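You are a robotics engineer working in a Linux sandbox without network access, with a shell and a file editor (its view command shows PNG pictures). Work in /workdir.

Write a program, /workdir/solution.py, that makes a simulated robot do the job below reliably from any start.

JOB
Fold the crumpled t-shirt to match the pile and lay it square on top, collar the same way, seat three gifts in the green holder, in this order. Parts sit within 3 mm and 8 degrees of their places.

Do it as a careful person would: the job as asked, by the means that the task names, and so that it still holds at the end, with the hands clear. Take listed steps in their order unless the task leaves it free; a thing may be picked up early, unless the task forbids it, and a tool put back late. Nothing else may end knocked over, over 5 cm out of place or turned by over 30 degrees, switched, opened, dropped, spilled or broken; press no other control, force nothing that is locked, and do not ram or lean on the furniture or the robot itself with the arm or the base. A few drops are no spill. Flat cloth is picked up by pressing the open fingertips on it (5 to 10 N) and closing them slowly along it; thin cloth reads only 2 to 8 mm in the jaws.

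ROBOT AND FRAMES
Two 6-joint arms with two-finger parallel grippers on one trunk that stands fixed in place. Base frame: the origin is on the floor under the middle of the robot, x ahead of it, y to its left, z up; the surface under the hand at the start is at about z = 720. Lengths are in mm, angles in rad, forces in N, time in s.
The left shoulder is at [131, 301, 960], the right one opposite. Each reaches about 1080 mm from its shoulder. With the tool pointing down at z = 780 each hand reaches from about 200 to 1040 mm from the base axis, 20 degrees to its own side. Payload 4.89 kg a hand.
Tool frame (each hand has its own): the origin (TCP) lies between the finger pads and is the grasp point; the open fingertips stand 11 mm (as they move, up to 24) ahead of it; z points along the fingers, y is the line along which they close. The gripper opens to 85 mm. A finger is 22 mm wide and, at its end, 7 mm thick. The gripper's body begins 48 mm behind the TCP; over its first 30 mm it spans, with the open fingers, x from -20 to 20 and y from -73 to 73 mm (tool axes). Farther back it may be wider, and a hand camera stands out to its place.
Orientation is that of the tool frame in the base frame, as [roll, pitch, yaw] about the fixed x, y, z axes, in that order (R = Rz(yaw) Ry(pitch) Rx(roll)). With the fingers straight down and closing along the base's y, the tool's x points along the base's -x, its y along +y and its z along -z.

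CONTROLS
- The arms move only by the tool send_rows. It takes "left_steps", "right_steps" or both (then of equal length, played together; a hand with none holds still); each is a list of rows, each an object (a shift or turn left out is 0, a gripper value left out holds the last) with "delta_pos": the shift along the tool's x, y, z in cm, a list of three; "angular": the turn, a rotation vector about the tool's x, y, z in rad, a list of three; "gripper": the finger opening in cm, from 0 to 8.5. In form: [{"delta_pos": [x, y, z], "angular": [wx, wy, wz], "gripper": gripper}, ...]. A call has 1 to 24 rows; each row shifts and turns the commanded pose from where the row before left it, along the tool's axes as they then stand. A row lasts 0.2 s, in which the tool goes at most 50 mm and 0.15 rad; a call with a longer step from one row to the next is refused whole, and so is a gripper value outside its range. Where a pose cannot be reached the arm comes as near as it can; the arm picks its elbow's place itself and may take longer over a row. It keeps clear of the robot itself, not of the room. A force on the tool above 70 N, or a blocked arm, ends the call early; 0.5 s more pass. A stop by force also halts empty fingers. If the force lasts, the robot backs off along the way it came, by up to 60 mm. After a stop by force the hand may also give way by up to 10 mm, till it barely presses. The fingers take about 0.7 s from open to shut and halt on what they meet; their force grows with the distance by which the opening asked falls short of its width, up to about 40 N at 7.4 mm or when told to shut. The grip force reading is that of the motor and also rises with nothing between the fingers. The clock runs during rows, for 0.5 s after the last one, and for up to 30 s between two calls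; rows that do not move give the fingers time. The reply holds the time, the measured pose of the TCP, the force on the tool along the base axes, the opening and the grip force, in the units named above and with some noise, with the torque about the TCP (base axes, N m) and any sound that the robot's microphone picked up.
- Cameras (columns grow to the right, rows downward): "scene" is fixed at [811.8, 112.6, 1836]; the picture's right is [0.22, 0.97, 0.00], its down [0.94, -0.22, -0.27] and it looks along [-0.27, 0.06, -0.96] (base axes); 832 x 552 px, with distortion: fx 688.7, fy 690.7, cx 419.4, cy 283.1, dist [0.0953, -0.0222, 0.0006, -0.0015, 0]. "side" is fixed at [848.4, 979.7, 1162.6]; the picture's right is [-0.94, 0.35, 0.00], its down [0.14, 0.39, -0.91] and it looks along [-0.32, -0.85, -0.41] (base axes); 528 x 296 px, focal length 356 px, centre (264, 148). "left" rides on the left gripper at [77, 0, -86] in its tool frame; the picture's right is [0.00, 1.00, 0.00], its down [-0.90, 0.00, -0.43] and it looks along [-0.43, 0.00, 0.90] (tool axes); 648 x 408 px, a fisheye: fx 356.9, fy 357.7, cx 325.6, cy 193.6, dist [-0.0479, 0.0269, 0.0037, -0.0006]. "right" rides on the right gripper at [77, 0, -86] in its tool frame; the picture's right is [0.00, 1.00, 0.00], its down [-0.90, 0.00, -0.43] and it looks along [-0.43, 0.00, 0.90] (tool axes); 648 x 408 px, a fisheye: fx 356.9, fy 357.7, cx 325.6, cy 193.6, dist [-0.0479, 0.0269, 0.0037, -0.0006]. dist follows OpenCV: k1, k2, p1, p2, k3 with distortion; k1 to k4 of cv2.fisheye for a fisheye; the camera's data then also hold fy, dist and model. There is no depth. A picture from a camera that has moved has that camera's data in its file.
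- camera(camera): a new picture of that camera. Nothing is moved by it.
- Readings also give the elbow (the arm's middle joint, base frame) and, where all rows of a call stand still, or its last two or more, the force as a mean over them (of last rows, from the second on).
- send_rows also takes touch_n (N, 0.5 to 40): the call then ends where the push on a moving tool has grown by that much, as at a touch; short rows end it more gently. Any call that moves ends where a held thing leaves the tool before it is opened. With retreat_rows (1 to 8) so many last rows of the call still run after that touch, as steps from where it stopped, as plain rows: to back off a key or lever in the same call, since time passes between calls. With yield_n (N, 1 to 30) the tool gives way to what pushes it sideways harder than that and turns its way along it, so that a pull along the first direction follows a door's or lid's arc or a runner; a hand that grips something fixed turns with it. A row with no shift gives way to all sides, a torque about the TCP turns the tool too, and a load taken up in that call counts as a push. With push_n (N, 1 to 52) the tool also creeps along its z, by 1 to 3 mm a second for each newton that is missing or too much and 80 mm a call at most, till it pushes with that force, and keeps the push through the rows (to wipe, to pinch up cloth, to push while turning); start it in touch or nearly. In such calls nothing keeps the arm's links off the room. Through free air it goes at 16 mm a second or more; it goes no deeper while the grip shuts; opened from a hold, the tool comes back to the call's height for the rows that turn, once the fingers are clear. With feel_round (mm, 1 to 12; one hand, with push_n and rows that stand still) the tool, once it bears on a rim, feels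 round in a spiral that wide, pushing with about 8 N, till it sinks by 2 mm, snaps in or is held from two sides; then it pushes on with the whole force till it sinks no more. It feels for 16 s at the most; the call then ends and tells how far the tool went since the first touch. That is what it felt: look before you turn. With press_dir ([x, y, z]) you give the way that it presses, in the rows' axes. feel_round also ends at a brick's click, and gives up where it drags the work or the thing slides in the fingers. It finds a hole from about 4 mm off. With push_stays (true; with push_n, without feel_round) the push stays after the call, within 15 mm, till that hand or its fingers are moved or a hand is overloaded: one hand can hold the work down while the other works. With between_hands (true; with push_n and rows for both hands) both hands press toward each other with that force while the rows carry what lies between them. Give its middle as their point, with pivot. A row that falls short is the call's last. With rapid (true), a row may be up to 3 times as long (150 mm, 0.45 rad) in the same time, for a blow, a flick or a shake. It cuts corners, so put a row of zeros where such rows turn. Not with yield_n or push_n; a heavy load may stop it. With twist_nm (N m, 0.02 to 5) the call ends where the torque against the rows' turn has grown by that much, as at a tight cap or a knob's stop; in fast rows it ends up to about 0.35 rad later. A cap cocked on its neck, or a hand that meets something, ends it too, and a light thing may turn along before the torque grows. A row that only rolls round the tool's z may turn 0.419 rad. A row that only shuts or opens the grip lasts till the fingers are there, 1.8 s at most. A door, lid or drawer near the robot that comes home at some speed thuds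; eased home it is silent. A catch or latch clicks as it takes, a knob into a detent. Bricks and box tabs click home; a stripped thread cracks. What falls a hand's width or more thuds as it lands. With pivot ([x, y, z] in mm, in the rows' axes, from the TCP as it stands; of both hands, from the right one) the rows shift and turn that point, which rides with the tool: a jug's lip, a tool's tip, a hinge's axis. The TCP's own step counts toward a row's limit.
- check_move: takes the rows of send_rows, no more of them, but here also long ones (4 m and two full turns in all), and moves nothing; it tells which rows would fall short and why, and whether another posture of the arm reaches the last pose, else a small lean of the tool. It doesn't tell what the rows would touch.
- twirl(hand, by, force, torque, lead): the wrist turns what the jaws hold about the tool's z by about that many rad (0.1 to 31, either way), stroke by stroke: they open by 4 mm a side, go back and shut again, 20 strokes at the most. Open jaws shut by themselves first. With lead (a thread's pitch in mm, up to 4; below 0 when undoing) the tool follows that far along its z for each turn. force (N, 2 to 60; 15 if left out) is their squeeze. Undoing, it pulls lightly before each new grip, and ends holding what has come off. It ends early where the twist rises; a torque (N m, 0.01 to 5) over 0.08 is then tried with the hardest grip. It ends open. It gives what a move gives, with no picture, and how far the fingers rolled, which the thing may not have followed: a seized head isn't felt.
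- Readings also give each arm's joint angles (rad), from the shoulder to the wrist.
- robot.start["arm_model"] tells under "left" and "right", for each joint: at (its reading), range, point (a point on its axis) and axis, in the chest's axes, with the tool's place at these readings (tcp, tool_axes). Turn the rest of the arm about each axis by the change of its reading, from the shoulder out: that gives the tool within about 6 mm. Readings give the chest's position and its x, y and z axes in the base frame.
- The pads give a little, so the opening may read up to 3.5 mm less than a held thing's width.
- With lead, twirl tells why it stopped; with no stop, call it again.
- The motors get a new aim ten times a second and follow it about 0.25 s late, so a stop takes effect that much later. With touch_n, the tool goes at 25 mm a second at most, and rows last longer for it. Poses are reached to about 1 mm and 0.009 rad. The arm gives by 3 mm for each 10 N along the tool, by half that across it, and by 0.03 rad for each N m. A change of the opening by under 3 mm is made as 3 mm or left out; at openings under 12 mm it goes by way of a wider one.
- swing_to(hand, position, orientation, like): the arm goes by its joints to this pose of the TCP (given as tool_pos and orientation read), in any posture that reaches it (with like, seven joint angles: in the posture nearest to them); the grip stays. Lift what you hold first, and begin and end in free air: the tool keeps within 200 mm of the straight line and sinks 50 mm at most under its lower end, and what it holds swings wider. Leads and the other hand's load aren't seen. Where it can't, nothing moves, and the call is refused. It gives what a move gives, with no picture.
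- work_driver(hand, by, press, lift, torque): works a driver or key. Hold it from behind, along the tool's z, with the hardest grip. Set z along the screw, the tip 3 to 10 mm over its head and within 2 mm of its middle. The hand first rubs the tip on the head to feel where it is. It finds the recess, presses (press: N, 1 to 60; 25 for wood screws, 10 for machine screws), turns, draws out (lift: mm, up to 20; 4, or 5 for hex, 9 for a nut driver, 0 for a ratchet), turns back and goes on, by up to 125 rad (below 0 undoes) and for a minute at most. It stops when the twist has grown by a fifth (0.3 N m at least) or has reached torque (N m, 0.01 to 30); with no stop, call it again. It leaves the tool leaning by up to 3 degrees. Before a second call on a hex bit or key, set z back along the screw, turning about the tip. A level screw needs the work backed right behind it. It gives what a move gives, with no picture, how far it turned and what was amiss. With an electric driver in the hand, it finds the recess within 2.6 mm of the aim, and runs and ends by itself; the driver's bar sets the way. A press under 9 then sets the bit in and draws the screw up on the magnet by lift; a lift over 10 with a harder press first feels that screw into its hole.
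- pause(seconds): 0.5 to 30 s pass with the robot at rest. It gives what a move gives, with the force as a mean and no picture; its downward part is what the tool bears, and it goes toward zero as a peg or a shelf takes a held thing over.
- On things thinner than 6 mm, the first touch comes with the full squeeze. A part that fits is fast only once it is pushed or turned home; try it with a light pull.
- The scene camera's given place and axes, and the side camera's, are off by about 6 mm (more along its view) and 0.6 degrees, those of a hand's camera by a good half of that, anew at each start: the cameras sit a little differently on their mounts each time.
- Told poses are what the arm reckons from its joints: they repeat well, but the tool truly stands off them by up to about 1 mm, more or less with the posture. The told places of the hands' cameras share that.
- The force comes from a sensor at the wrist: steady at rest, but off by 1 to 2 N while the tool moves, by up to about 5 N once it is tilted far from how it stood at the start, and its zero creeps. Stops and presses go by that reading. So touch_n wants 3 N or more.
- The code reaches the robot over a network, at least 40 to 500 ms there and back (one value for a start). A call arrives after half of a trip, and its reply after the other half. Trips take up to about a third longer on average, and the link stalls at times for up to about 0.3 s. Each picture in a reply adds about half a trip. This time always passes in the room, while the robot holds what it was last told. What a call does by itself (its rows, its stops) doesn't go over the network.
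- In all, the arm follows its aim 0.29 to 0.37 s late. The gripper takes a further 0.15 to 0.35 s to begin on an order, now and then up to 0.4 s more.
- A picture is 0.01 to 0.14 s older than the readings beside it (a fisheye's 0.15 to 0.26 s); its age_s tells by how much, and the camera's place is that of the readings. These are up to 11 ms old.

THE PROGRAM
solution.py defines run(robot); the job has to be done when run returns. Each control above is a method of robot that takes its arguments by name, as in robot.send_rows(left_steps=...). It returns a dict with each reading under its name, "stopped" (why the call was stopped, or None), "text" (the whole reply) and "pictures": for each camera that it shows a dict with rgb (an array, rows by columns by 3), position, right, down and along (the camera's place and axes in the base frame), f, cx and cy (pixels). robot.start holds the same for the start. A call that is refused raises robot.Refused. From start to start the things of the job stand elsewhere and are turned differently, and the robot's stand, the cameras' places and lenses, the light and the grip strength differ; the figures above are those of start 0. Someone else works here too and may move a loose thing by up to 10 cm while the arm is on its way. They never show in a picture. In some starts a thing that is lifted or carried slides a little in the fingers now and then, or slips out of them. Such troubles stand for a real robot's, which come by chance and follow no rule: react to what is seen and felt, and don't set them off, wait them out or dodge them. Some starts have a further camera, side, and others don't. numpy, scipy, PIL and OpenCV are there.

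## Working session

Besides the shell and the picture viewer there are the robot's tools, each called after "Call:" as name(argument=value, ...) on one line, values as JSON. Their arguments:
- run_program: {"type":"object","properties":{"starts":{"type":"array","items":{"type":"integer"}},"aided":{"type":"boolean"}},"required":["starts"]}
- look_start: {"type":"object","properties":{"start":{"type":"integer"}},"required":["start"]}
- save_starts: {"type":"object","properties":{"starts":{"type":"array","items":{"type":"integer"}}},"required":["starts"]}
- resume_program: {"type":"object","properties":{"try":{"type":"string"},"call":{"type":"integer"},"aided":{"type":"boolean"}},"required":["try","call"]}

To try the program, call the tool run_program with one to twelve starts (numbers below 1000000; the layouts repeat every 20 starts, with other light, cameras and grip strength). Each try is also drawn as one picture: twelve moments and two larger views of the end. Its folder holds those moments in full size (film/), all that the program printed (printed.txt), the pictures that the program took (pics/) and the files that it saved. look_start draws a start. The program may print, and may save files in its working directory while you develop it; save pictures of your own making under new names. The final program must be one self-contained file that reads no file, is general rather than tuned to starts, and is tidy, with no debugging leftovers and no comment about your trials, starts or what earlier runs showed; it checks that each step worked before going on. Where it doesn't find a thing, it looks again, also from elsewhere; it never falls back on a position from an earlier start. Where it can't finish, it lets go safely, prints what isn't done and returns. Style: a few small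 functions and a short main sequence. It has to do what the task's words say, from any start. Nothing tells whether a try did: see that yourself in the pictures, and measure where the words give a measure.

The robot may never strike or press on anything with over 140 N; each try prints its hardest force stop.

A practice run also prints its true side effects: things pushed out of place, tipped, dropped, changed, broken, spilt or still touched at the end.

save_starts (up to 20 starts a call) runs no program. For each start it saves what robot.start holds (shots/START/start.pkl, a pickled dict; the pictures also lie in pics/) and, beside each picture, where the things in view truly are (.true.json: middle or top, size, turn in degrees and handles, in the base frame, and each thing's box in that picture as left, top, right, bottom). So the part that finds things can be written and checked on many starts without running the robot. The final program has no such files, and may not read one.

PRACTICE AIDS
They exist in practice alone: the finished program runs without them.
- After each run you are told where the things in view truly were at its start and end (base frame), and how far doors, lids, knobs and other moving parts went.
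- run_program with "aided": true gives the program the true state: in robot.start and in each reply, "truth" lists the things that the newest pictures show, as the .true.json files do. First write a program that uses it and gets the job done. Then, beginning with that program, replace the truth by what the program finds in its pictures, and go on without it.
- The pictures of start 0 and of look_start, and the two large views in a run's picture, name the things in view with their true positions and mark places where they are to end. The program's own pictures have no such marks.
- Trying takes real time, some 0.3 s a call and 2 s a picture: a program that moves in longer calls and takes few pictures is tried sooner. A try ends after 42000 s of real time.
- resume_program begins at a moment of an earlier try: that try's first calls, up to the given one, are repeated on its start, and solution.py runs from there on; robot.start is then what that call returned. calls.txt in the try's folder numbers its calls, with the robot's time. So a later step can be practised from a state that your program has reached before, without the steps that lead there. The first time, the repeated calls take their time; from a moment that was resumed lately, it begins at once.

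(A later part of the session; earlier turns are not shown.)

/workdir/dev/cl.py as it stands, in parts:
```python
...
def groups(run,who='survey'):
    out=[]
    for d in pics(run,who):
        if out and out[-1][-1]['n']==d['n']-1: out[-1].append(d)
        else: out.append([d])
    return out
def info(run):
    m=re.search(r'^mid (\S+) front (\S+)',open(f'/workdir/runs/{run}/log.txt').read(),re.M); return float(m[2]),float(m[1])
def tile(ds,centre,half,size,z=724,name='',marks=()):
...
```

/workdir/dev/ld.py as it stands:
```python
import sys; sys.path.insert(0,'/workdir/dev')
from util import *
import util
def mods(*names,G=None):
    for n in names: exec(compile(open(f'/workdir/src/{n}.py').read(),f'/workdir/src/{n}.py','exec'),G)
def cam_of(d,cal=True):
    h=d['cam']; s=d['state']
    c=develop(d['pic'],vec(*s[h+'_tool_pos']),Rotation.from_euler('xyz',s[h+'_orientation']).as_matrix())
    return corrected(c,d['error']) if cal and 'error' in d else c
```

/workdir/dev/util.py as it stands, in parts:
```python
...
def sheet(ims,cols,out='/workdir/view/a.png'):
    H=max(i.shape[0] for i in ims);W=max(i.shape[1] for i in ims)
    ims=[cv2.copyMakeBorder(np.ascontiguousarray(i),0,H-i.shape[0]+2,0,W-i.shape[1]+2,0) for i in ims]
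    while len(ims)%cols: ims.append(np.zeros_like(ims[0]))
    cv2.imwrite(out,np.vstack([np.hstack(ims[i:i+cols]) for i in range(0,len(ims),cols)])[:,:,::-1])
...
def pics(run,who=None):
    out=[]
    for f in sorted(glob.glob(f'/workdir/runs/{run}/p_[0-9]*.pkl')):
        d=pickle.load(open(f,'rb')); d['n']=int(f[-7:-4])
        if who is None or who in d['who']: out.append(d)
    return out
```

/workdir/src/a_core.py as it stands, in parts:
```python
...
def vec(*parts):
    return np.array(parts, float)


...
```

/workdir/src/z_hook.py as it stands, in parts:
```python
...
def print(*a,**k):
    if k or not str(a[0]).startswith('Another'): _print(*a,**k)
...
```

```bash
cd /workdir; grep -n "^#29[5-9]\|^#30\|^#31" runs/015_start264/log.txt | cut -c1-110 | grep CAM; python - <<'E'
exec(open('/workdir/dev/cl.py').read())
ds=[d for d in pics('015_start264','') if 294<d['n']<312]
T=[]
for d in ds:
    if d['cam']=='left':
        c=vec(792,330,0); T.append(tile([d],c,110,330,748,name=f"{d['n']} {d['who'][-20:]}"))
print(ds[-1]['truth']['sticker roll'])
sheet(T[:4],4)
E
```

```text
33:#31 do_shirt/fold_and_stack/open_out/take_ends/survey CAM left | 706 -18 723 | 761 11 722 | 790 -56 721 | 7
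337:#296 seat/overview CAM left | 860 -284 782 | 877 -347 781 | 877 -360 784 | 831 -273 784 | n 914 -301 771 o
338:#297 seat/overview CAM right | 860 -284 782 | 877 -347 781 | 877 -360 784 | 831 -273 784 | n 914 -301 771 
340:#299 seat/find_pocket/from_above CAM left | 860 -284 782 | 877 -347 781 | 877 -360 784 | 831 -273 784 | n 
343:#302 seat/find_gift/measure/from_above CAM left | 860 -284 782 | 877 -347 781 | 877 -360 784 | 831 -273 78
345:#304 seat/find_gift/overview CAM left | 860 -284 782 | 877 -347 781 | 877 -360 784 | 831 -273 784 | n 914 
346:#305 seat/find_gift/overview CAM right | 860 -284 782 | 877 -347 781 | 877 -360 784 | 831 -273 784 | n 914
349:#308 seat/find_gift/measure/from_above CAM left | 860 -284 782 | 877 -347 781 | 877 -360 784 | 831 -273 78
351:#310 seat/find_gift/overview CAM left | 860 -284 782 | 877 -347 781 | 877 -360 784 | 831 -273 784 | n 914 
352:#311 seat/find_gift/overview CAM right | 860 -284 782 | 877 -347 781 | 877 -360 784 | 831 -273 784 | n 914
355:#314 seat/find_gift/measure/from_above CAM left | 860 -284 782 | 877 -347 781 | 877 -360 784 | 831 -273 78
357:#316 seat/find_gift/overview CAM left | 860 -284 782 | 877 -347 781 | 877 -360 784 | 831 -273 784 | n 914 
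358:#317 seat/find_gift/overview CAM right | 860 -284 782 | 877 -347 781 | 877 -360 784 | 831 -273 784 | n 914
{'name': 'sticker roll', 'centre': [792.0, 310.0, 752.0], 'size': [40.0, 40.0, 26.0], 'yaw': -75.0, 'tilt': 21, 'foot_top_z': [731.0, 773.0]}
```

View /workdir/view/a.png

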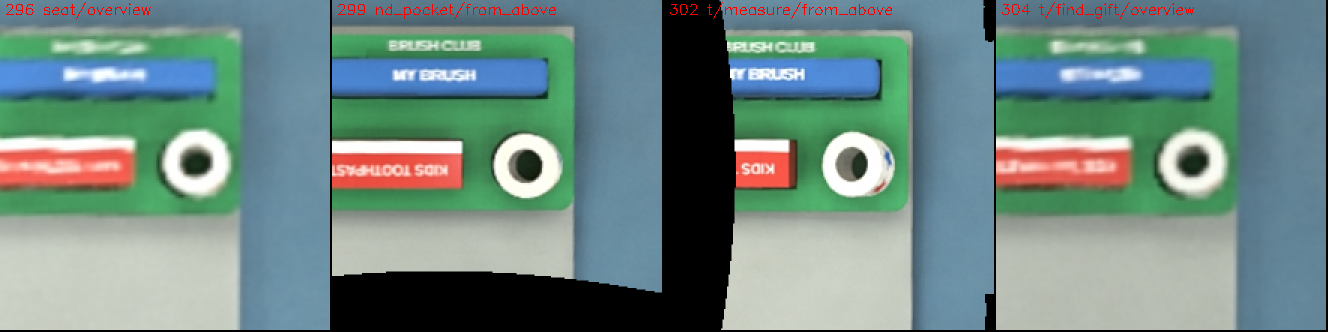

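```bash
cd /workdir; grep "^#4[5-9]\|^#5\|^#6[0-3]" runs/015_start264/log.txt | sed 's/do_shirt.fold_and_stack.open_out.//; s/the force on the tool changed.*; the//' | cut -c1-170; python - <<'E'
exec(open('/workdir/dev/cl.py').read())
T=[]
for run in ('015_start264','012_start142'):
    f,m=info(run); G=groups(run)
    T+=[tile(g,vec(f+200,m+40),330,440,name=f"{run[9:]} #{g[0]['n']}") for g in G[2:4]]
sheet(T,4)
E
```

```text
#5 _b/calibrate CAM left | 706 -18 723 | 761 11 722 | 790 -56 721 | 713 121 721 | n 803 41 722 o0.22 top785
#45 lay_out/carry T816 c89.0  L[592 214 763] F[-0 -0 1] w2.1 g44 R[591 -129 764] F[0 -0 1] w2.1 g44
#46 lay_out/release T850 c90.5  L[592 214 763] F[-0 0 1] w17.9 g0 R[591 -130 764] F[0 0 0] w17.9 g0
#47 lay_out/release T886 c92.3  L[592 229 824] F[-0 0 0] w23.9 g0 R[590 -145 824] F[0 0 -0] w23.9 g0
#48 lay_out/survey T889 c95.3  L[776 208 1138] F[-1 -0 1] w85.3 g0 R[777 -126 1138] F[-0 0 0] w85.3 g0
#49 lay_out/survey CAM left | 800 -5 734 | 618 -182 726 | 804 -166 727 | 616 263 733 | n 806 87 722 o0.57 top757
#50 lay_out/survey CAM right | 800 -5 734 | 618 -182 726 | 804 -166 727 | 616 263 733 | n 806 87 722 o0.57 top757
#51 take_sleeves/pinch T895 c99.8  L[608 252 779] F[-0 -0 0] w32.5 g0 R[795 -167 779] F[0 0 0] w32.0 g0
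#52 take_sleeves/pinch T897 c101.6 stopped in row 4 (left hand):  c L[608 252 773] F[-0 -0 3] w32.5 g0 R[795 -167 768] F[0 -0 0] w32.0 g0
#53 take_sleeves/pinch T918 c103.7  L[615 238 769] F[-0 0 1] w0.0 g36 R[786 -155 760] F[0 -0 0] w0.0 g34
#54 take_sleeves/pinch T934 c105.6  L[615 238 769] F[-1 0 1] w32.0 g0 R[786 -155 760] F[0 0 0] w32.0 g0
#55 take_sleeves/pinch T948 c106.7  L[615 241 764] F[-1 0 1] w32.0 g0 R[788 -155 764] F[0 -0 -0] w32.0 g0
#56 take_sleeves/pinch T990 c108.5  L[616 241 747] F[-1 -0 1] w32.0 g0 R[788 -156 747] F[0 0 1] w32.0 g0
#57 take_sleeves/pinch T1087 c111.5  L[623 227 747] F[-1 2 8] w3.1 g4 R[779 -143 747] F[1 0 7] w2.1 g44
#58 lay_out/carry T1185 c114.9  L[919 240 1153] F[-0 -0 1] w2.3 g44 R[920 -161 1151] F[-0 0 0] w2.1 g44
#59 lay_out/carry T1285 c119.0  L[591 212 764] F[-0 0 1] w2.3 g44 R[591 -129 764] F[-0 -0 0] w2.1 g44
#60 lay_out/release T1322 c120.6  L[591 212 764] F[-0 -0 1] w18.5 g0 R[591 -129 764] F[-0 -0 0] w17.9 g0
#61 lay_out/release T1355 c122.4  L[591 228 824] F[-1 -0 0] w24.4 g0 R[591 -144 824] F[0 0 -0] w23.9 g0
#62 lay_out/survey T1359 c125.4  L[775 210 1139] F[-1 0 0] w85.3 g0 R[778 -127 1138] F[-0 -0 -0] w85.3 g0
#63 lay_out/survey CAM left | 891 203 728 | 883 -95 727 | 586 -147 723 | 604 232 730 | n 733 40 726 o0.66 top760
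#450 seat/find_gift/overview T3591 c839.1  L[710 438 1292] F[-1 -1 1] w85.3 g0 R[709 -438 1294] F[-1 -1 -1] w85.3 g0
#451 seat/find_gift/overview CAM left | 860 -284 782 | 877 -347 781 | 877 -360 784 | 831 -273 784 | n 914 -301 771 o0.27 top804
#452 seat/find_gift/overview CAM right | 860 -284 782 | 877 -347 781 | 877 -360 784 | 831 -273 784 | n 914 -301 771 o0.27 top804
#453 seat/back_off T3593 c841.1  L[710 438 1292] F[-1 -0 1] w85.3 g0
#454 seat/back_off/park T3595 c843.6  L[537 479 1079] F[-1 -0 1] w85.3 g0
#455 seat/back_off T3596 c844.8  R[709 -438 1294] F[-1 -0 -0] w85.3 g0
#456 seat/back_off/park T3598 c847.3  R[536 -480 1080] F[-0 -0 -0] w85.3 g0
#457 seat/overview T3599 c849.9  L[710 437 1294] F[-1 -0 0] w85.3 g0 R[710 -438 1293] F[-1 -0 -0] w85.3 g0
#458 seat/overview CAM left | 860 -284 782 | 877 -347 781 | 877 -360 784 | 831 -273 784 | n 914 -301 771 o0.27 top804
#459 seat/overview CAM right | 860 -284 782 | 877 -347 781 | 877 -360 784 | 831 -273 784 | n 914 -301 771 o0.27 top804
#460 seat/find_pocket/from_above T3603 c853.6  L[867 370 931] F[-1 -0 0] w85.3 g0
#461 seat/find_pocket/from_above CAM left | 860 -284 782 | 877 -347 781 | 877 -360 784 | 831 -273 784 | n 914 -301 771 o0.27 top804
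#462 seat/find_gift/park T3606 c857.1  R[536 -480 1081] F[-0 -0 -0] w85.3 g0
#463 seat/find_gift/measure/from_above T3608 c860.1  L[793 254 888] F[-1 -1 1] w85.3 g0
#464 seat/find_gift/measure/from_above CAM left | 860 -284 782 | 877 -347 781 | 877 -360 784 | 831 -273 784 | n 914 -301 771 o0.27 top804
#465 seat/find_gift/overview T3610 c863.4  L[709 438 1293] F[-1 -1 1] w85.3 g0 R[711 -436 1293] F[-1 -1 -1] w85.3 g0
#466 seat/find_gift/overview CAM left | 860 -284 782 | 877 -347 781 | 877 -360 784 | 831 -273 784 | n 914 -301 771 o0.27 top804
#467 seat/find_gift/overview CAM right | 860 -284 782 | 877 -347 781 | 877 -360 784 | 831 -273 784 | n 914 -301 771 o0.27 top804
#468 seat/find_gift/park T3614 c867.3  R[536 -480 1079] F[-0 -0 -0] w85.3 g0
#469 seat/find_gift/measure/from_above T3616 c870.0  L[794 252 889] F[-2 -1 1] w85.3 g0
#470 seat/find_gift/measure/from_above CAM left | 860 -284 782 | 877 -347 781 | 877 -360 784 | 831 -273 784 | n 914 -301 771 o0.27 top804
#471 seat/find_gift/overview T3618 c873.2  L[709 439 1292] F[-1 -1 0] w85.3 g0 R[710 -437 1294] F[-1 -0 -1] w85.3 g0
#472 seat/find_gift/overview CAM left | 860 -284 782 | 877 -347 781 | 877 -360 784 | 831 -273 784 | n 914 -301 771 o0.27 top804
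#473 seat/find_gift/overview CAM right | 860 -284 782 | 877 -347 781 | 877 -360 784 | 831 -273 784 | n 914 -301 771 o0.27 top804
#474 seat/find_gift/park T3622 c877.2  R[535 -479 1080] F[-1 -0 -1] w85.3 g0
#475 seat/find_gift/measure/from_above T3623 c879.9  L[794 254 888] F[-1 0 0] w85.3 g0
#476 seat/find_gift/measure/from_above CAM left | 860 -284 782 | 877 -347 781 | 877 -360 784 | 831 -273 784 | n 914 -301 771 o0.27 top804
#477 seat/find_gift/overview T3626 c883.1  L[711 438 1293] F[-1 -0 1] w85.3 g0 R[710 -437 1294] F[-1 -0 -0] w85.3 g0
#478 seat/find_gift/overview CAM left | 860 -284 782 | 877 -347 781 | 877 -360 784 | 831 -273 784 | n 914 -301 771 o0.27 top804
#479 seat/find_gift/overview CAM right | 860 -284 782 | 877 -347 781 | 877 -360 784 | 831 -273 784 | n 914 -301 771 o0.27 top804
#480 seat/back_off T3628 c885.1  L[711 438 1293] F[-1 -0 1] w85.3 g0
#481 seat/back_off/park T3630 c887.7  L[536 479 1080] F[-1 -1 2] w85.3 g0
#482 seat/back_off T3631 c888.8  R[710 -437 1294] F[-1 -0 -0] w85.3 g0
#483 seat/back_off/park T3632 c891.4  R[536 -480 1080] F[-0 -0 -0] w85.3 g0
#484 seat/overview T3634 c893.9  L[710 437 1294] F[-1 -0 0] w85.3 g0 R[710 -437 1292] F[-1 -0 -1] w85.3 g0
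#485 seat/overview CAM left | 860 -284 782 | 877 -347 781 | 877 -360 784 | 831 -273 784 | n 914 -301 771 o0.27 top804
#486 seat/overview CAM right | 860 -284 782 | 877 -347 781 | 877 -360 784 | 831 -273 784 | n 914 -301 771 o0.27 top804
#487 seat/find_pocket/from_above T3637 c897.7  L[869 373 932] F[-1 -1 1] w85.3 g0
#488 seat/find_pocket/from_above CAM left | 860 -284 782 | 877 -347 781 | 877 -360 784 | 831 -273 784 | n 914 -301 771 o0.27 top804
#489 seat/find_gift/park T3641 c901.4  R[536 -480 1079] F[-0 -0 -0] w85.3 g0
#490 seat/find_gift/measure/from_above T3643 c904.3  L[794 255 888] F[-1 -1 1] w85.3 g0
#491 seat/find_gift/measure/from_above CAM left | 860 -284 782 | 877 -347 781 | 877 -360 784 | 831 -273 784 | n 914 -301 771 o0.27 top804
#492 seat/find_gift/overview T3646 c907.6  L[710 436 1294] F[-1 -1 1] w85.3 g0 R[711 -436 1292] F[-1 -0 -1] w85.3 g0
#493 seat/find_gift/overview CAM left | 860 -284 782 | 877 -347 781 | 877 -360 784 | 831 -273 784 | n 914 -301 771 o0.27 top804
#494 seat/find_gift/overview CAM right | 860 -284 782 | 877 -347 781 | 877 -360 784 | 831 -273 784 | n 914 -301 771 o0.27 top804
#495 seat/find_gift/park T3650 c911.5  R[536 -481 1080] F[-0 -0 -0] w85.3 g0
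#496 seat/find_gift/measure/from_above T3652 c914.3  L[794 256 887] F[-2 -0 1] w85.3 g0
#497 seat/find_gift/measure/from_above CAM left | 860 -284 782 | 877 -347 781 | 877 -360 784 | 831 -273 784 | n 914 -301 771 o0.27 top804
#498 seat/find_gift/overview T3654 c917.5  L[709 435 1294] F[-1 -1 1] w85.3 g0 R[709 -438 1294] F[-1 -0 -1] w85.3 g0
#499 seat/find_gift/overview CAM left | 860 -284 782 | 877 -347 781 | 877 -360 784 | 831 -273 784 | n 914 -301 771 o0.27 top804
#500 seat/find_gift/overview CAM right | 860 -284 782 | 877 -347 781 | 877 -360 784 | 831 -273 784 | n 914 -301 771 o0.27 top804
#501 seat/find_gift/park T3659 c921.5  R[535 -480 1081] F[-0 -0 -0] w85.3 g0
#502 seat/find_gift/measure/from_above T3660 c924.2  L[794 253 888] F[-2 -0 2] w85.3 g0
#503 seat/find_gift/measure/from_above CAM left | 860 -284 782 | 877 -347 781 | 877 -360 784 | 831 -273 784 | n 914 -301 771 o0.27 top804
#504 seat/find_gift/overview T3663 c927.5  L[710 438 1294] F[-1 -0 1] w85.3 g0 R[711 -438 1294] F[-1 -0 -0] w85.3 g0
#505 seat/find_gift/overview CAM left | 860 -284 782 | 877 -347 781 | 877 -360 784 | 831 -273 784 | n 914 -301 771 o0.27 top804
#506 seat/find_gift/overview CAM right | 860 -284 782 | 877 -347 781 | 877 -360 784 | 831 -273 784 | n 914 -301 771 o0.27 top804
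#507 seat/back_off T3666 c929.5  L[710 438 1294] F[-2 -0 0] w85.3 g0
#508 seat/back_off/park T3667 c932.1  L[535 480 1081] F[-1 -1 1] w85.3 g0
#509 seat/back_off T3668 c933.2  R[710 -438 1294] F[-1 -0 -0] w85.3 g0
#510 seat/back_off/park T3670 c935.8  R[537 -480 1079] F[-0 0 -0] w85.3 g0
#511 seat/overview T3671 c938.3  L[710 435 1293] F[-1 -0 1] w85.3 g0 R[710 -437 1293] F[-1 0 -1] w85.3 g0
#512 seat/overview CAM left | 860 -284 782 | 877 -347 781 | 877 -360 784 | 831 -273 784 | n 914 -301 771 o0.27 top804
#513 seat/overview CAM right | 860 -284 782 | 877 -347 781 | 877 -360 784 | 831 -273 784 | n 914 -301 771 o0.27 top804
#514 seat/find_pocket/from_above T3675 c942.1  L[869 371 932] F[-2 -1 1] w85.3 g0
#515 seat/find_pocket/from_above CAM left | 860 -284 782 | 877 -347 781 | 877 -360 784 | 831 -273 784 | n 914 -301 771 o0.27 top804
#516 seat/find_gift/park T3678 c945.6  R[537 -479 1080] F[-1 -0 -0] w85.3 g0
#517 seat/find_gift/measure/from_above T3680 c948.6  L[794 253 888] F[-1 -0 1] w85.3 g0
#518 seat/find_gift/measure/from_above CAM left | 860 -284 782 | 877 -347 781 | 877 -360 784 | 831 -273 784 | n 914 -301 771 o0.27 top804
#519 seat/find_gift/overview T3683 c951.9  L[711 439 1294] F[-2 -1 1] w85.3 g0 R[710 -438 1294] F[-1 -0 -1] w85.3 g0
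#520 seat/find_gift/overview CAM left | 860 -284 782 | 877 -347 781 | 877 -360 784 | 831 -273 784 | n 914 -301 771 o0.27 top804
#521 seat/find_gift/overview CAM right | 860 -284 782 | 877 -347 781 | 877 -360 784 | 831 -273 784 | n 914 -301 771 o0.27 top804
#522 seat/find_gift/park T3687 c955.8  R[536 -481 1080] F[-0 -0 -0] w85.3 g0
#523 seat/find_gift/measure/from_above T3689 c958.5  L[793 252 888] F[-1 0 1] w85.3 g0
#524 seat/find_gift/measure/from_above CAM left | 860 -284 782 | 877 -347 781 | 877 -360 784 | 831 -273 784 | n 914 -301 771 o0.27 top804
#525 seat/find_gift/overview T3692 c961.8  L[710 435 1295] F[-1 -0 0] w85.3 g0 R[709 -438 1294] F[-1 0 -1] w85.3 g0
#526 seat/find_gift/overview CAM left | 860 -284 782 | 877 -347 781 | 877 -360 784 | 831 -273 784 | n 914 -301 771 o0.27 top804
#527 seat/find_gift/overview CAM right | 860 -284 782 | 877 -347 781 | 877 -360 784 | 831 -273 784 | n 914 -301 771 o0.27 top804
#528 seat/find_gift/park T3697 c965.8  R[537 -480 1080] F[-0 0 -0] w85.3 g0
#529 seat/find_gift/measure/from_above T3698 c968.5  L[794 254 888] F[-1 0 0] w85.3 g0
#530 seat/find_gift/measure/from_above CAM left | 860 -284 782 | 877 -347 781 | 877 -360 784 | 831 -273 784 | n 914 -301 771 o0.27 top804
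#531 seat/find_gift/overview T3701 c971.8  L[711 436 1294] F[-0 -0 1] w85.3 g0 R[710 -437 1293] F[-1 0 -1] w85.3 g0
#532 seat/find_gift/overview CAM left | 860 -284 782 | 877 -347 781 | 877 -360 784 | 831 -273 784 | n 914 -301 771 o0.27 top804
#533 seat/find_gift/overview CAM right | 860 -284 782 | 877 -347 781 | 877 -360 784 | 831 -273 784 | n 914 -301 771 o0.27 top804
#534 seat/back_off T3704 c973.8  L[711 436 1294] F[-0 -0 1] w85.3 g0
#535 seat/back_off/park T3705 c976.3  L[536 480 1080] F[-0 -0 1] w85.3 g0
#536 seat/back_off T3706 c977.4  R[711 -437 1293] F[-1 -0 -1] w85.3 g0
#537 seat/back_off/park T3708 c980.0  R[536 -480 1080] F[-0 -0 -0] w85.3 g0
#538 seat/overview T3709 c982.6  L[710 437 1294] F[-1 0 0] w85.3 g0 R[709 -436 1293] F[-0 -0 -1] w85.3 g0
#539 seat/overview CAM left | 860 -284 782 | 877 -347 781 | 877 -360 784 | 831 -273 784 | n 914 -301 771 o0.27 top804
#540 seat/overview CAM right | 860 -284 782 | 877 -347 781 | 877 -360 784 | 831 -273 784 | n 914 -301 771 o0.27 top804
#541 seat/find_pocket/from_above T3713 c986.4  L[866 372 931] F[-1 -0 1] w85.3 g0
#542 seat/find_pocket/from_above CAM left | 860 -284 782 | 877 -347 781 | 877 -360 784 | 831 -273 784 | n 914 -301 771 o0.27 top804
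#543 seat/find_gift/park T3717 c989.9  R[536 -480 1080] F[-0 0 -1] w85.3 g0
#544 seat/find_gift/measure/from_above T3719 c992.9  L[793 254 887] F[-2 -0 1] w85.3 g0
#545 seat/find_gift/measure/from_above CAM left | 860 -284 782 | 877 -347 781 | 877 -360 784 | 831 -273 784 | n 914 -301 771 o0.27 top804
#546 seat/find_gift/overview T3722 c996.2  L[709 436 1294] F[-1 0 0] w85.3 g0 R[709 -437 1294] F[-1 -0 -1] w85.3 g0
#547 seat/find_gift/overview CAM left | 860 -284 782 | 877 -347 781 | 877 -360 784 | 831 -273 784 | n 914 -301 771 o0.27 top804
#548 seat/find_gift/overview CAM right | 860 -284 782 | 877 -347 781 | 877 -360 784 | 831 -273 784 | n 914 -301 771 o0.27 top804
#549 seat/find_gift/park T3726 c1000.2  R[536 -480 1080] F[-0 -0 -1] w85.3 g0
#550 seat/find_gift/measure/from_above T3728 c1003.0  L[794 253 887] F[-1 -1 2] w85.3 g0
#551 seat/find_gift/measure/from_above CAM left | 860 -284 782 | 877 -347 781 | 877 -360 784 | 831 -273 784 | n 914 -301 771 o0.27 top804
#552 seat/find_gift/overview T3731 c1006.2  L[709 438 1294] F[-1 1 1] w85.3 g0 R[710 -437 1293] F[-1 0 -1] w85.3 g0
#553 seat/find_gift/overview CAM left | 860 -284 782 | 877 -347 781 | 877 -360 784 | 831 -273 784 | n 914 -301 771 o0.27 top804
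#554 seat/find_gift/overview CAM right | 860 -284 782 | 877 -347 781 | 877 -360 784 | 831 -273 784 | n 914 -301 771 o0.27 top804
#555 seat/find_gift/park T3735 c1010.2  R[536 -479 1079] F[-0 -0 -1] w85.3 g0
#556 seat/find_gift/measure/from_above T3737 c1012.9  L[792 254 888] F[-1 -0 1] w85.3 g0
#557 seat/find_gift/measure/from_above CAM left | 860 -284 782 | 877 -347 781 | 877 -360 784 | 831 -273 784 | n 914 -301 771 o0.27 top804
#558 seat/find_gift/overview T3739 c1016.2  L[711 436 1294] F[-2 -1 0] w85.3 g0 R[711 -438 1293] F[-0 0 -1] w85.3 g0
#559 seat/find_gift/overview CAM left | 860 -284 782 | 877 -347 781 | 877 -360 784 | 831 -273 784 | n 914 -301 771 o0.27 top804
#560 seat/find_gift/overview CAM right | 860 -284 782 | 877 -347 781 | 877 -360 784 | 831 -273 784 | n 914 -301 771 o0.27 top804
#561 seat/back_off T3742 c1018.2  L[711 436 1294] F[-1 -1 -0] w85.3 g0
#562 seat/back_off/park T3744 c1020.7  L[536 480 1080] F[-1 -1 0] w85.3 g0
#563 seat/back_off T3745 c1021.9  R[711 -438 1293] F[-0 -0 -1] w85.3 g0
#564 seat/back_off/park T3746 c1024.4  R[537 -480 1080] F[-0 0 -1] w85.3 g0
#565 seat/overview T3748 c1027.0  L[709 437 1294] F[-1 -1 1] w85.3 g0 R[709 -438 1294] F[-1 -0 -1] w85.3 g0
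#566 seat/overview CAM left | 860 -284 782 | 877 -347 781 | 877 -360 784 | 831 -273 784 | n 914 -301 771 o0.27 top804
#567 seat/overview CAM right | 860 -284 782 | 877 -347 781 | 877 -360 784 | 831 -273 784 | n 914 -301 771 o0.27 top804
#568 seat/find_pocket/from_above T3751 c1030.8  L[869 371 932] F[-1 -0 1] w85.3 g0
#569 seat/find_pocket/from_above CAM left | 860 -284 782 | 877 -347 781 | 877 -360 784 | 831 -273 784 | n 914 -301 771 o0.27 top804
#570 seat/find_gift/park T3755 c1034.3  R[536 -480 1080] F[-0 -1 -0] w85.3 g0
#571 seat/find_gift/measure/from_above T3757 c1037.3  L[794 253 888] F[-1 -1 1] w85.3 g0
#572 seat/find_gift/measure/from_above CAM left | 860 -284 782 | 877 -347 781 | 877 -360 784 | 831 -273 784 | n 914 -301 771 o0.27 top804
#573 seat/find_gift/overview T3759 c1040.5  L[709 436 1294] F[-1 -0 0] w85.3 g0 R[711 -437 1293] F[-1 -0 -1] w85.3 g0
#574 seat/find_gift/overview CAM left | 860 -284 782 | 877 -347 781 | 877 -360 784 | 831 -273 784 | n 914 -301 771 o0.27 top804
#575 seat/find_gift/overview CAM right | 860 -284 782 | 877 -347 781 | 877 -360 784 | 831 -273 784 | n 914 -301 771 o0.27 top804
#576 seat/find_gift/park T3763 c1044.5  R[537 -480 1079] F[-0 0 -0] w85.3 g0
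#577 seat/find_gift/measure/from_above T3765 c1047.3  L[792 254 887] F[-2 -0 1] w85.3 g0
#578 seat/find_gift/measure/from_above CAM left | 860 -284 782 | 877 -347 781 | 877 -360 784 | 831 -273 784 | n 914 -301 771 o0.27 top804
#579 seat/find_gift/overview T3768 c1050.5  L[712 437 1294] F[-1 0 0] w85.3 g0 R[710 -439 1293] F[-1 -0 -1] w85.3 g0
#580 seat/find_gift/overview CAM left | 860 -284 782 | 877 -347 781 | 877 -360 784 | 831 -273 784 | n 914 -301 771 o0.27 top804
#581 seat/find_gift/overview CAM right | 860 -284 782 | 877 -347 781 | 877 -360 784 | 831 -273 784 | n 914 -301 771 o0.27 top804
#582 seat/find_gift/park T3773 c1054.5  R[536 -481 1080] F[-0 -0 -1] w85.3 g0
#583 seat/find_gift/measure/from_above T3774 c1057.2  L[792 253 888] F[-1 -1 1] w85.3 g0
#584 seat/find_gift/measure/from_above CAM left | 860 -284 782 | 877 -347 781 | 877 -360 784 | 831 -273 784 | n 914 -301 771 o0.27 top804
#585 seat/find_gift/overview T3778 c1060.5  L[711 437 1294] F[-0 -0 0] w85.3 g0 R[710 -436 1293] F[-1 0 -1] w85.3 g0
#586 seat/find_gift/overview CAM left | 860 -284 782 | 877 -347 781 | 877 -360 784 | 831 -273 784 | n 914 -301 771 o0.27 top804
#587 seat/find_gift/overview CAM right | 860 -284 782 | 877 -347 781 | 877 -360 784 | 831 -273 784 | n 914 -301 771 o0.27 top804
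#588 seat/back_off T3780 c1062.5  L[711 437 1293] F[-0 -0 0] w85.3 g0
#589 seat/back_off/park T3782 c1065.1  L[536 481 1080] F[-1 -0 1] w85.3 g0
#590 seat/back_off T3783 c1066.2  R[710 -436 1293] F[-1 0 -1] w85.3 g0
#591 seat/back_off/park T3784 c1068.8  R[536 -481 1080] F[-0 -0 -1] w85.3 g0
#592 seat/overview T3786 c1071.3  L[709 437 1294] F[-1 -0 0] w85.3 g0 R[710 -437 1293] F[-1 -0 -1] w85.3 g0
#593 seat/overview CAM left | 860 -284 782 | 877 -347 781 | 877 -360 784 | 831 -273 784 | n 914 -301 771 o0.27 top804
#594 seat/overview CAM right | 860 -284 782 | 877 -347 781 | 877 -360 784 | 831 -273 784 | n 914 -301 771 o0.27 top804
#595 seat/find_pocket/from_above T3789 c1075.1  L[867 370 931] F[-2 -0 1] w85.3 g0
#596 seat/find_pocket/from_above CAM left | 860 -284 782 | 877 -347 781 | 877 -360 784 | 831 -273 784 | n 914 -301 771 o0.27 top804
#597 seat/find_gift/park T3793 c1078.7  R[537 -479 1079] F[-1 -0 -0] w85.3 g0
#598 seat/find_gift/measure/from_above T3795 c1081.6  L[793 254 888] F[-1 0 1] w85.3 g0
#599 seat/find_gift/measure/from_above CAM left | 860 -284 782 | 877 -347 781 | 877 -360 784 | 831 -273 784 | n 914 -301 771 o0.27 top804
#600 seat/find_gift/overview T3797 c1084.9  L[708 437 1293] F[-1 0 0] w85.3 g0 R[710 -438 1293] F[-1 -1 -1] w85.3 g0
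#601 seat/find_gift/overview CAM left | 860 -284 782 | 877 -347 781 | 877 -360 784 | 831 -273 784 | n 914 -301 771 o0.27 top804
#602 seat/find_gift/overview CAM right | 860 -284 782 | 877 -347 781 | 877 -360 784 | 831 -273 784 | n 914 -301 771 o0.27 top804
#603 seat/find_gift/park T3802 c1088.8  R[535 -480 1080] F[-0 -1 -1] w85.3 g0
#604 seat/find_gift/measure/from_above T3804 c1091.6  L[794 253 888] F[-1 -1 1] w85.3 g0
#605 seat/find_gift/measure/from_above CAM left | 860 -284 782 | 877 -347 781 | 877 -360 784 | 831 -273 784 | n 914 -301 771 o0.27 top804
#606 seat/find_gift/overview T3806 c1094.8  L[712 438 1294] F[-1 -0 1] w85.3 g0 R[709 -438 1294] F[-1 -0 -1] w85.3 g0
#607 seat/find_gift/overview CAM left | 860 -284 782 | 877 -347 781 | 877 -360 784 | 831 -273 784 | n 914 -301 771 o0.27 top804
#608 seat/find_gift/overview CAM right | 860 -284 782 | 877 -347 781 | 877 -360 784 | 831 -273 784 | n 914 -301 771 o0.27 top804
#609 seat/find_gift/park T3811 c1098.8  R[536 -480 1080] F[-0 0 -1] w85.3 g0
#610 seat/find_gift/measure/from_above T3812 c1101.5  L[793 253 888] F[-1 -0 1] w85.3 g0
#611 seat/find_gift/measure/from_above CAM left | 860 -284 782 | 877 -347 781 | 877 -360 784 | 831 -273 784 | n 914 -301 771 o0.27 top804
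#612 seat/find_gift/overview T3815 c1104.8  L[711 437 1293] F[-1 -0 0] w85.3 g0 R[710 -437 1294] F[-1 -1 -1] w85.3 g0
#613 seat/find_gift/overview CAM left | 860 -284 782 | 877 -347 781 | 877 -360 784 | 831 -273 784 | n 914 -301 771 o0.27 top804
#614 seat/find_gift/overview CAM right | 860 -284 782 | 877 -347 781 | 877 -360 784 | 831 -273 784 | n 914 -301 771 o0.27 top804
#615 seat/back_off T3818 c1106.8  L[711 437 1293] F[-1 -0 0] w85.3 g0
#616 seat/back_off/park T3819 c1109.3  L[535 478 1080] F[-1 -0 2] w85.3 g0
#617 seat/back_off T3820 c1110.4  R[710 -437 1294] F[-1 -1 -1] w85.3 g0
#618 seat/back_off/park T3821 c1113.0  R[537 -480 1079] F[-0 -0 -1] w85.3 g0
#619 seat/overview T3823 c1115.7  L[709 437 1294] F[-2 -0 0] w85.3 g0 R[709 -438 1294] F[-1 -0 -1] w85.3 g0
#620 seat/overview CAM left | 860 -284 782 | 877 -347 781 | 877 -360 784 | 831 -273 784 | n 914 -301 771 o0.27 top804
#621 seat/overview CAM right | 860 -284 782 | 877 -347 781 | 877 -360 784 | 831 -273 784 | n 914 -301 771 o0.27 top804
#622 seat/find_pocket/from_above T3827 c1119.5  L[867 371 930] F[-1 0 1] w85.3 g0
#623 seat/find_pocket/from_above CAM left | 860 -284 782 | 877 -347 781 | 877 -360 784 | 831 -273 784 | n 914 -301 771 o0.27 top804
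#624 seat/find_gift/park T3831 c1123.1  R[536 -481 1080] F[-1 0 -0] w85.3 g0
#625 seat/find_gift/measure/from_above T3833 c1126.0  L[794 254 888] F[-1 -0 1] w85.3 g0
#626 seat/find_gift/measure/from_above CAM left | 860 -284 782 | 877 -347 781 | 877 -360 784 | 831 -273 784 | n 914 -301 771 o0.27 top804
#627 seat/find_gift/overview T3836 c1129.3  L[711 437 1293] F[-1 0 1] w85.3 g0 R[710 -438 1294] F[-1 -0 -1] w85.3 g0
#628 seat/find_gift/overview CAM left | 860 -284 782 | 877 -347 781 | 877 -360 784 | 831 -273 784 | n 914 -301 771 o0.27 top804
#629 seat/find_gift/overview CAM right | 860 -284 782 | 877 -347 781 | 877 -360 784 | 831 -273 784 | n 914 -301 771 o0.27 top804
#630 seat/find_gift/park T3841 c1133.3  R[536 -479 1080] F[-0 -0 -1] w85.3 g0
#631 seat/find_gift/measure/from_above T3843 c1136.1  L[793 254 888] F[-2 0 1] w85.3 g0
#632 seat/find_gift/measure/from_above CAM left | 860 -284 782 | 877 -347 781 | 877 -360 784 | 831 -273 784 | n 914 -301 771 o0.27 top804
#633 seat/find_gift/overview T3846 c1139.3  L[709 438 1293] F[-1 -0 1] w85.3 g0 R[710 -437 1294] F[-1 0 -1] w85.3 g0
#634 seat/find_gift/overview CAM left | 860 -284 782 | 877 -347 781 | 877 -360 784 | 831 -273 784 | n 914 -301 771 o0.27 top804
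#635 seat/find_gift/overview CAM right | 860 -284 782 | 877 -347 781 | 877 -360 784 | 831 -273 784 | n 914 -301 771 o0.27 top804
#636 seat/find_gift/park T3850 c1143.3  R[536 -480 1080] F[-0 -0 -1] w85.3 g0
#637 seat/find_gift/measure/from_above T3852 c1146.1  L[792 254 888] F[-2 -0 1] w85.3 g0
#638 seat/find_gift/measure/from_above CAM left | 860 -284 782 | 877 -347 781 | 877 -360 784 | 831 -273 784 | n 914 -301 771 o0.27 top804
#639 seat/find_gift/overview T3855 c1149.4  L[710 438 1292] F[-1 -1 1] w85.3 g0 R[710 -437 1293] F[-0 0 -0] w85.3 g0
```

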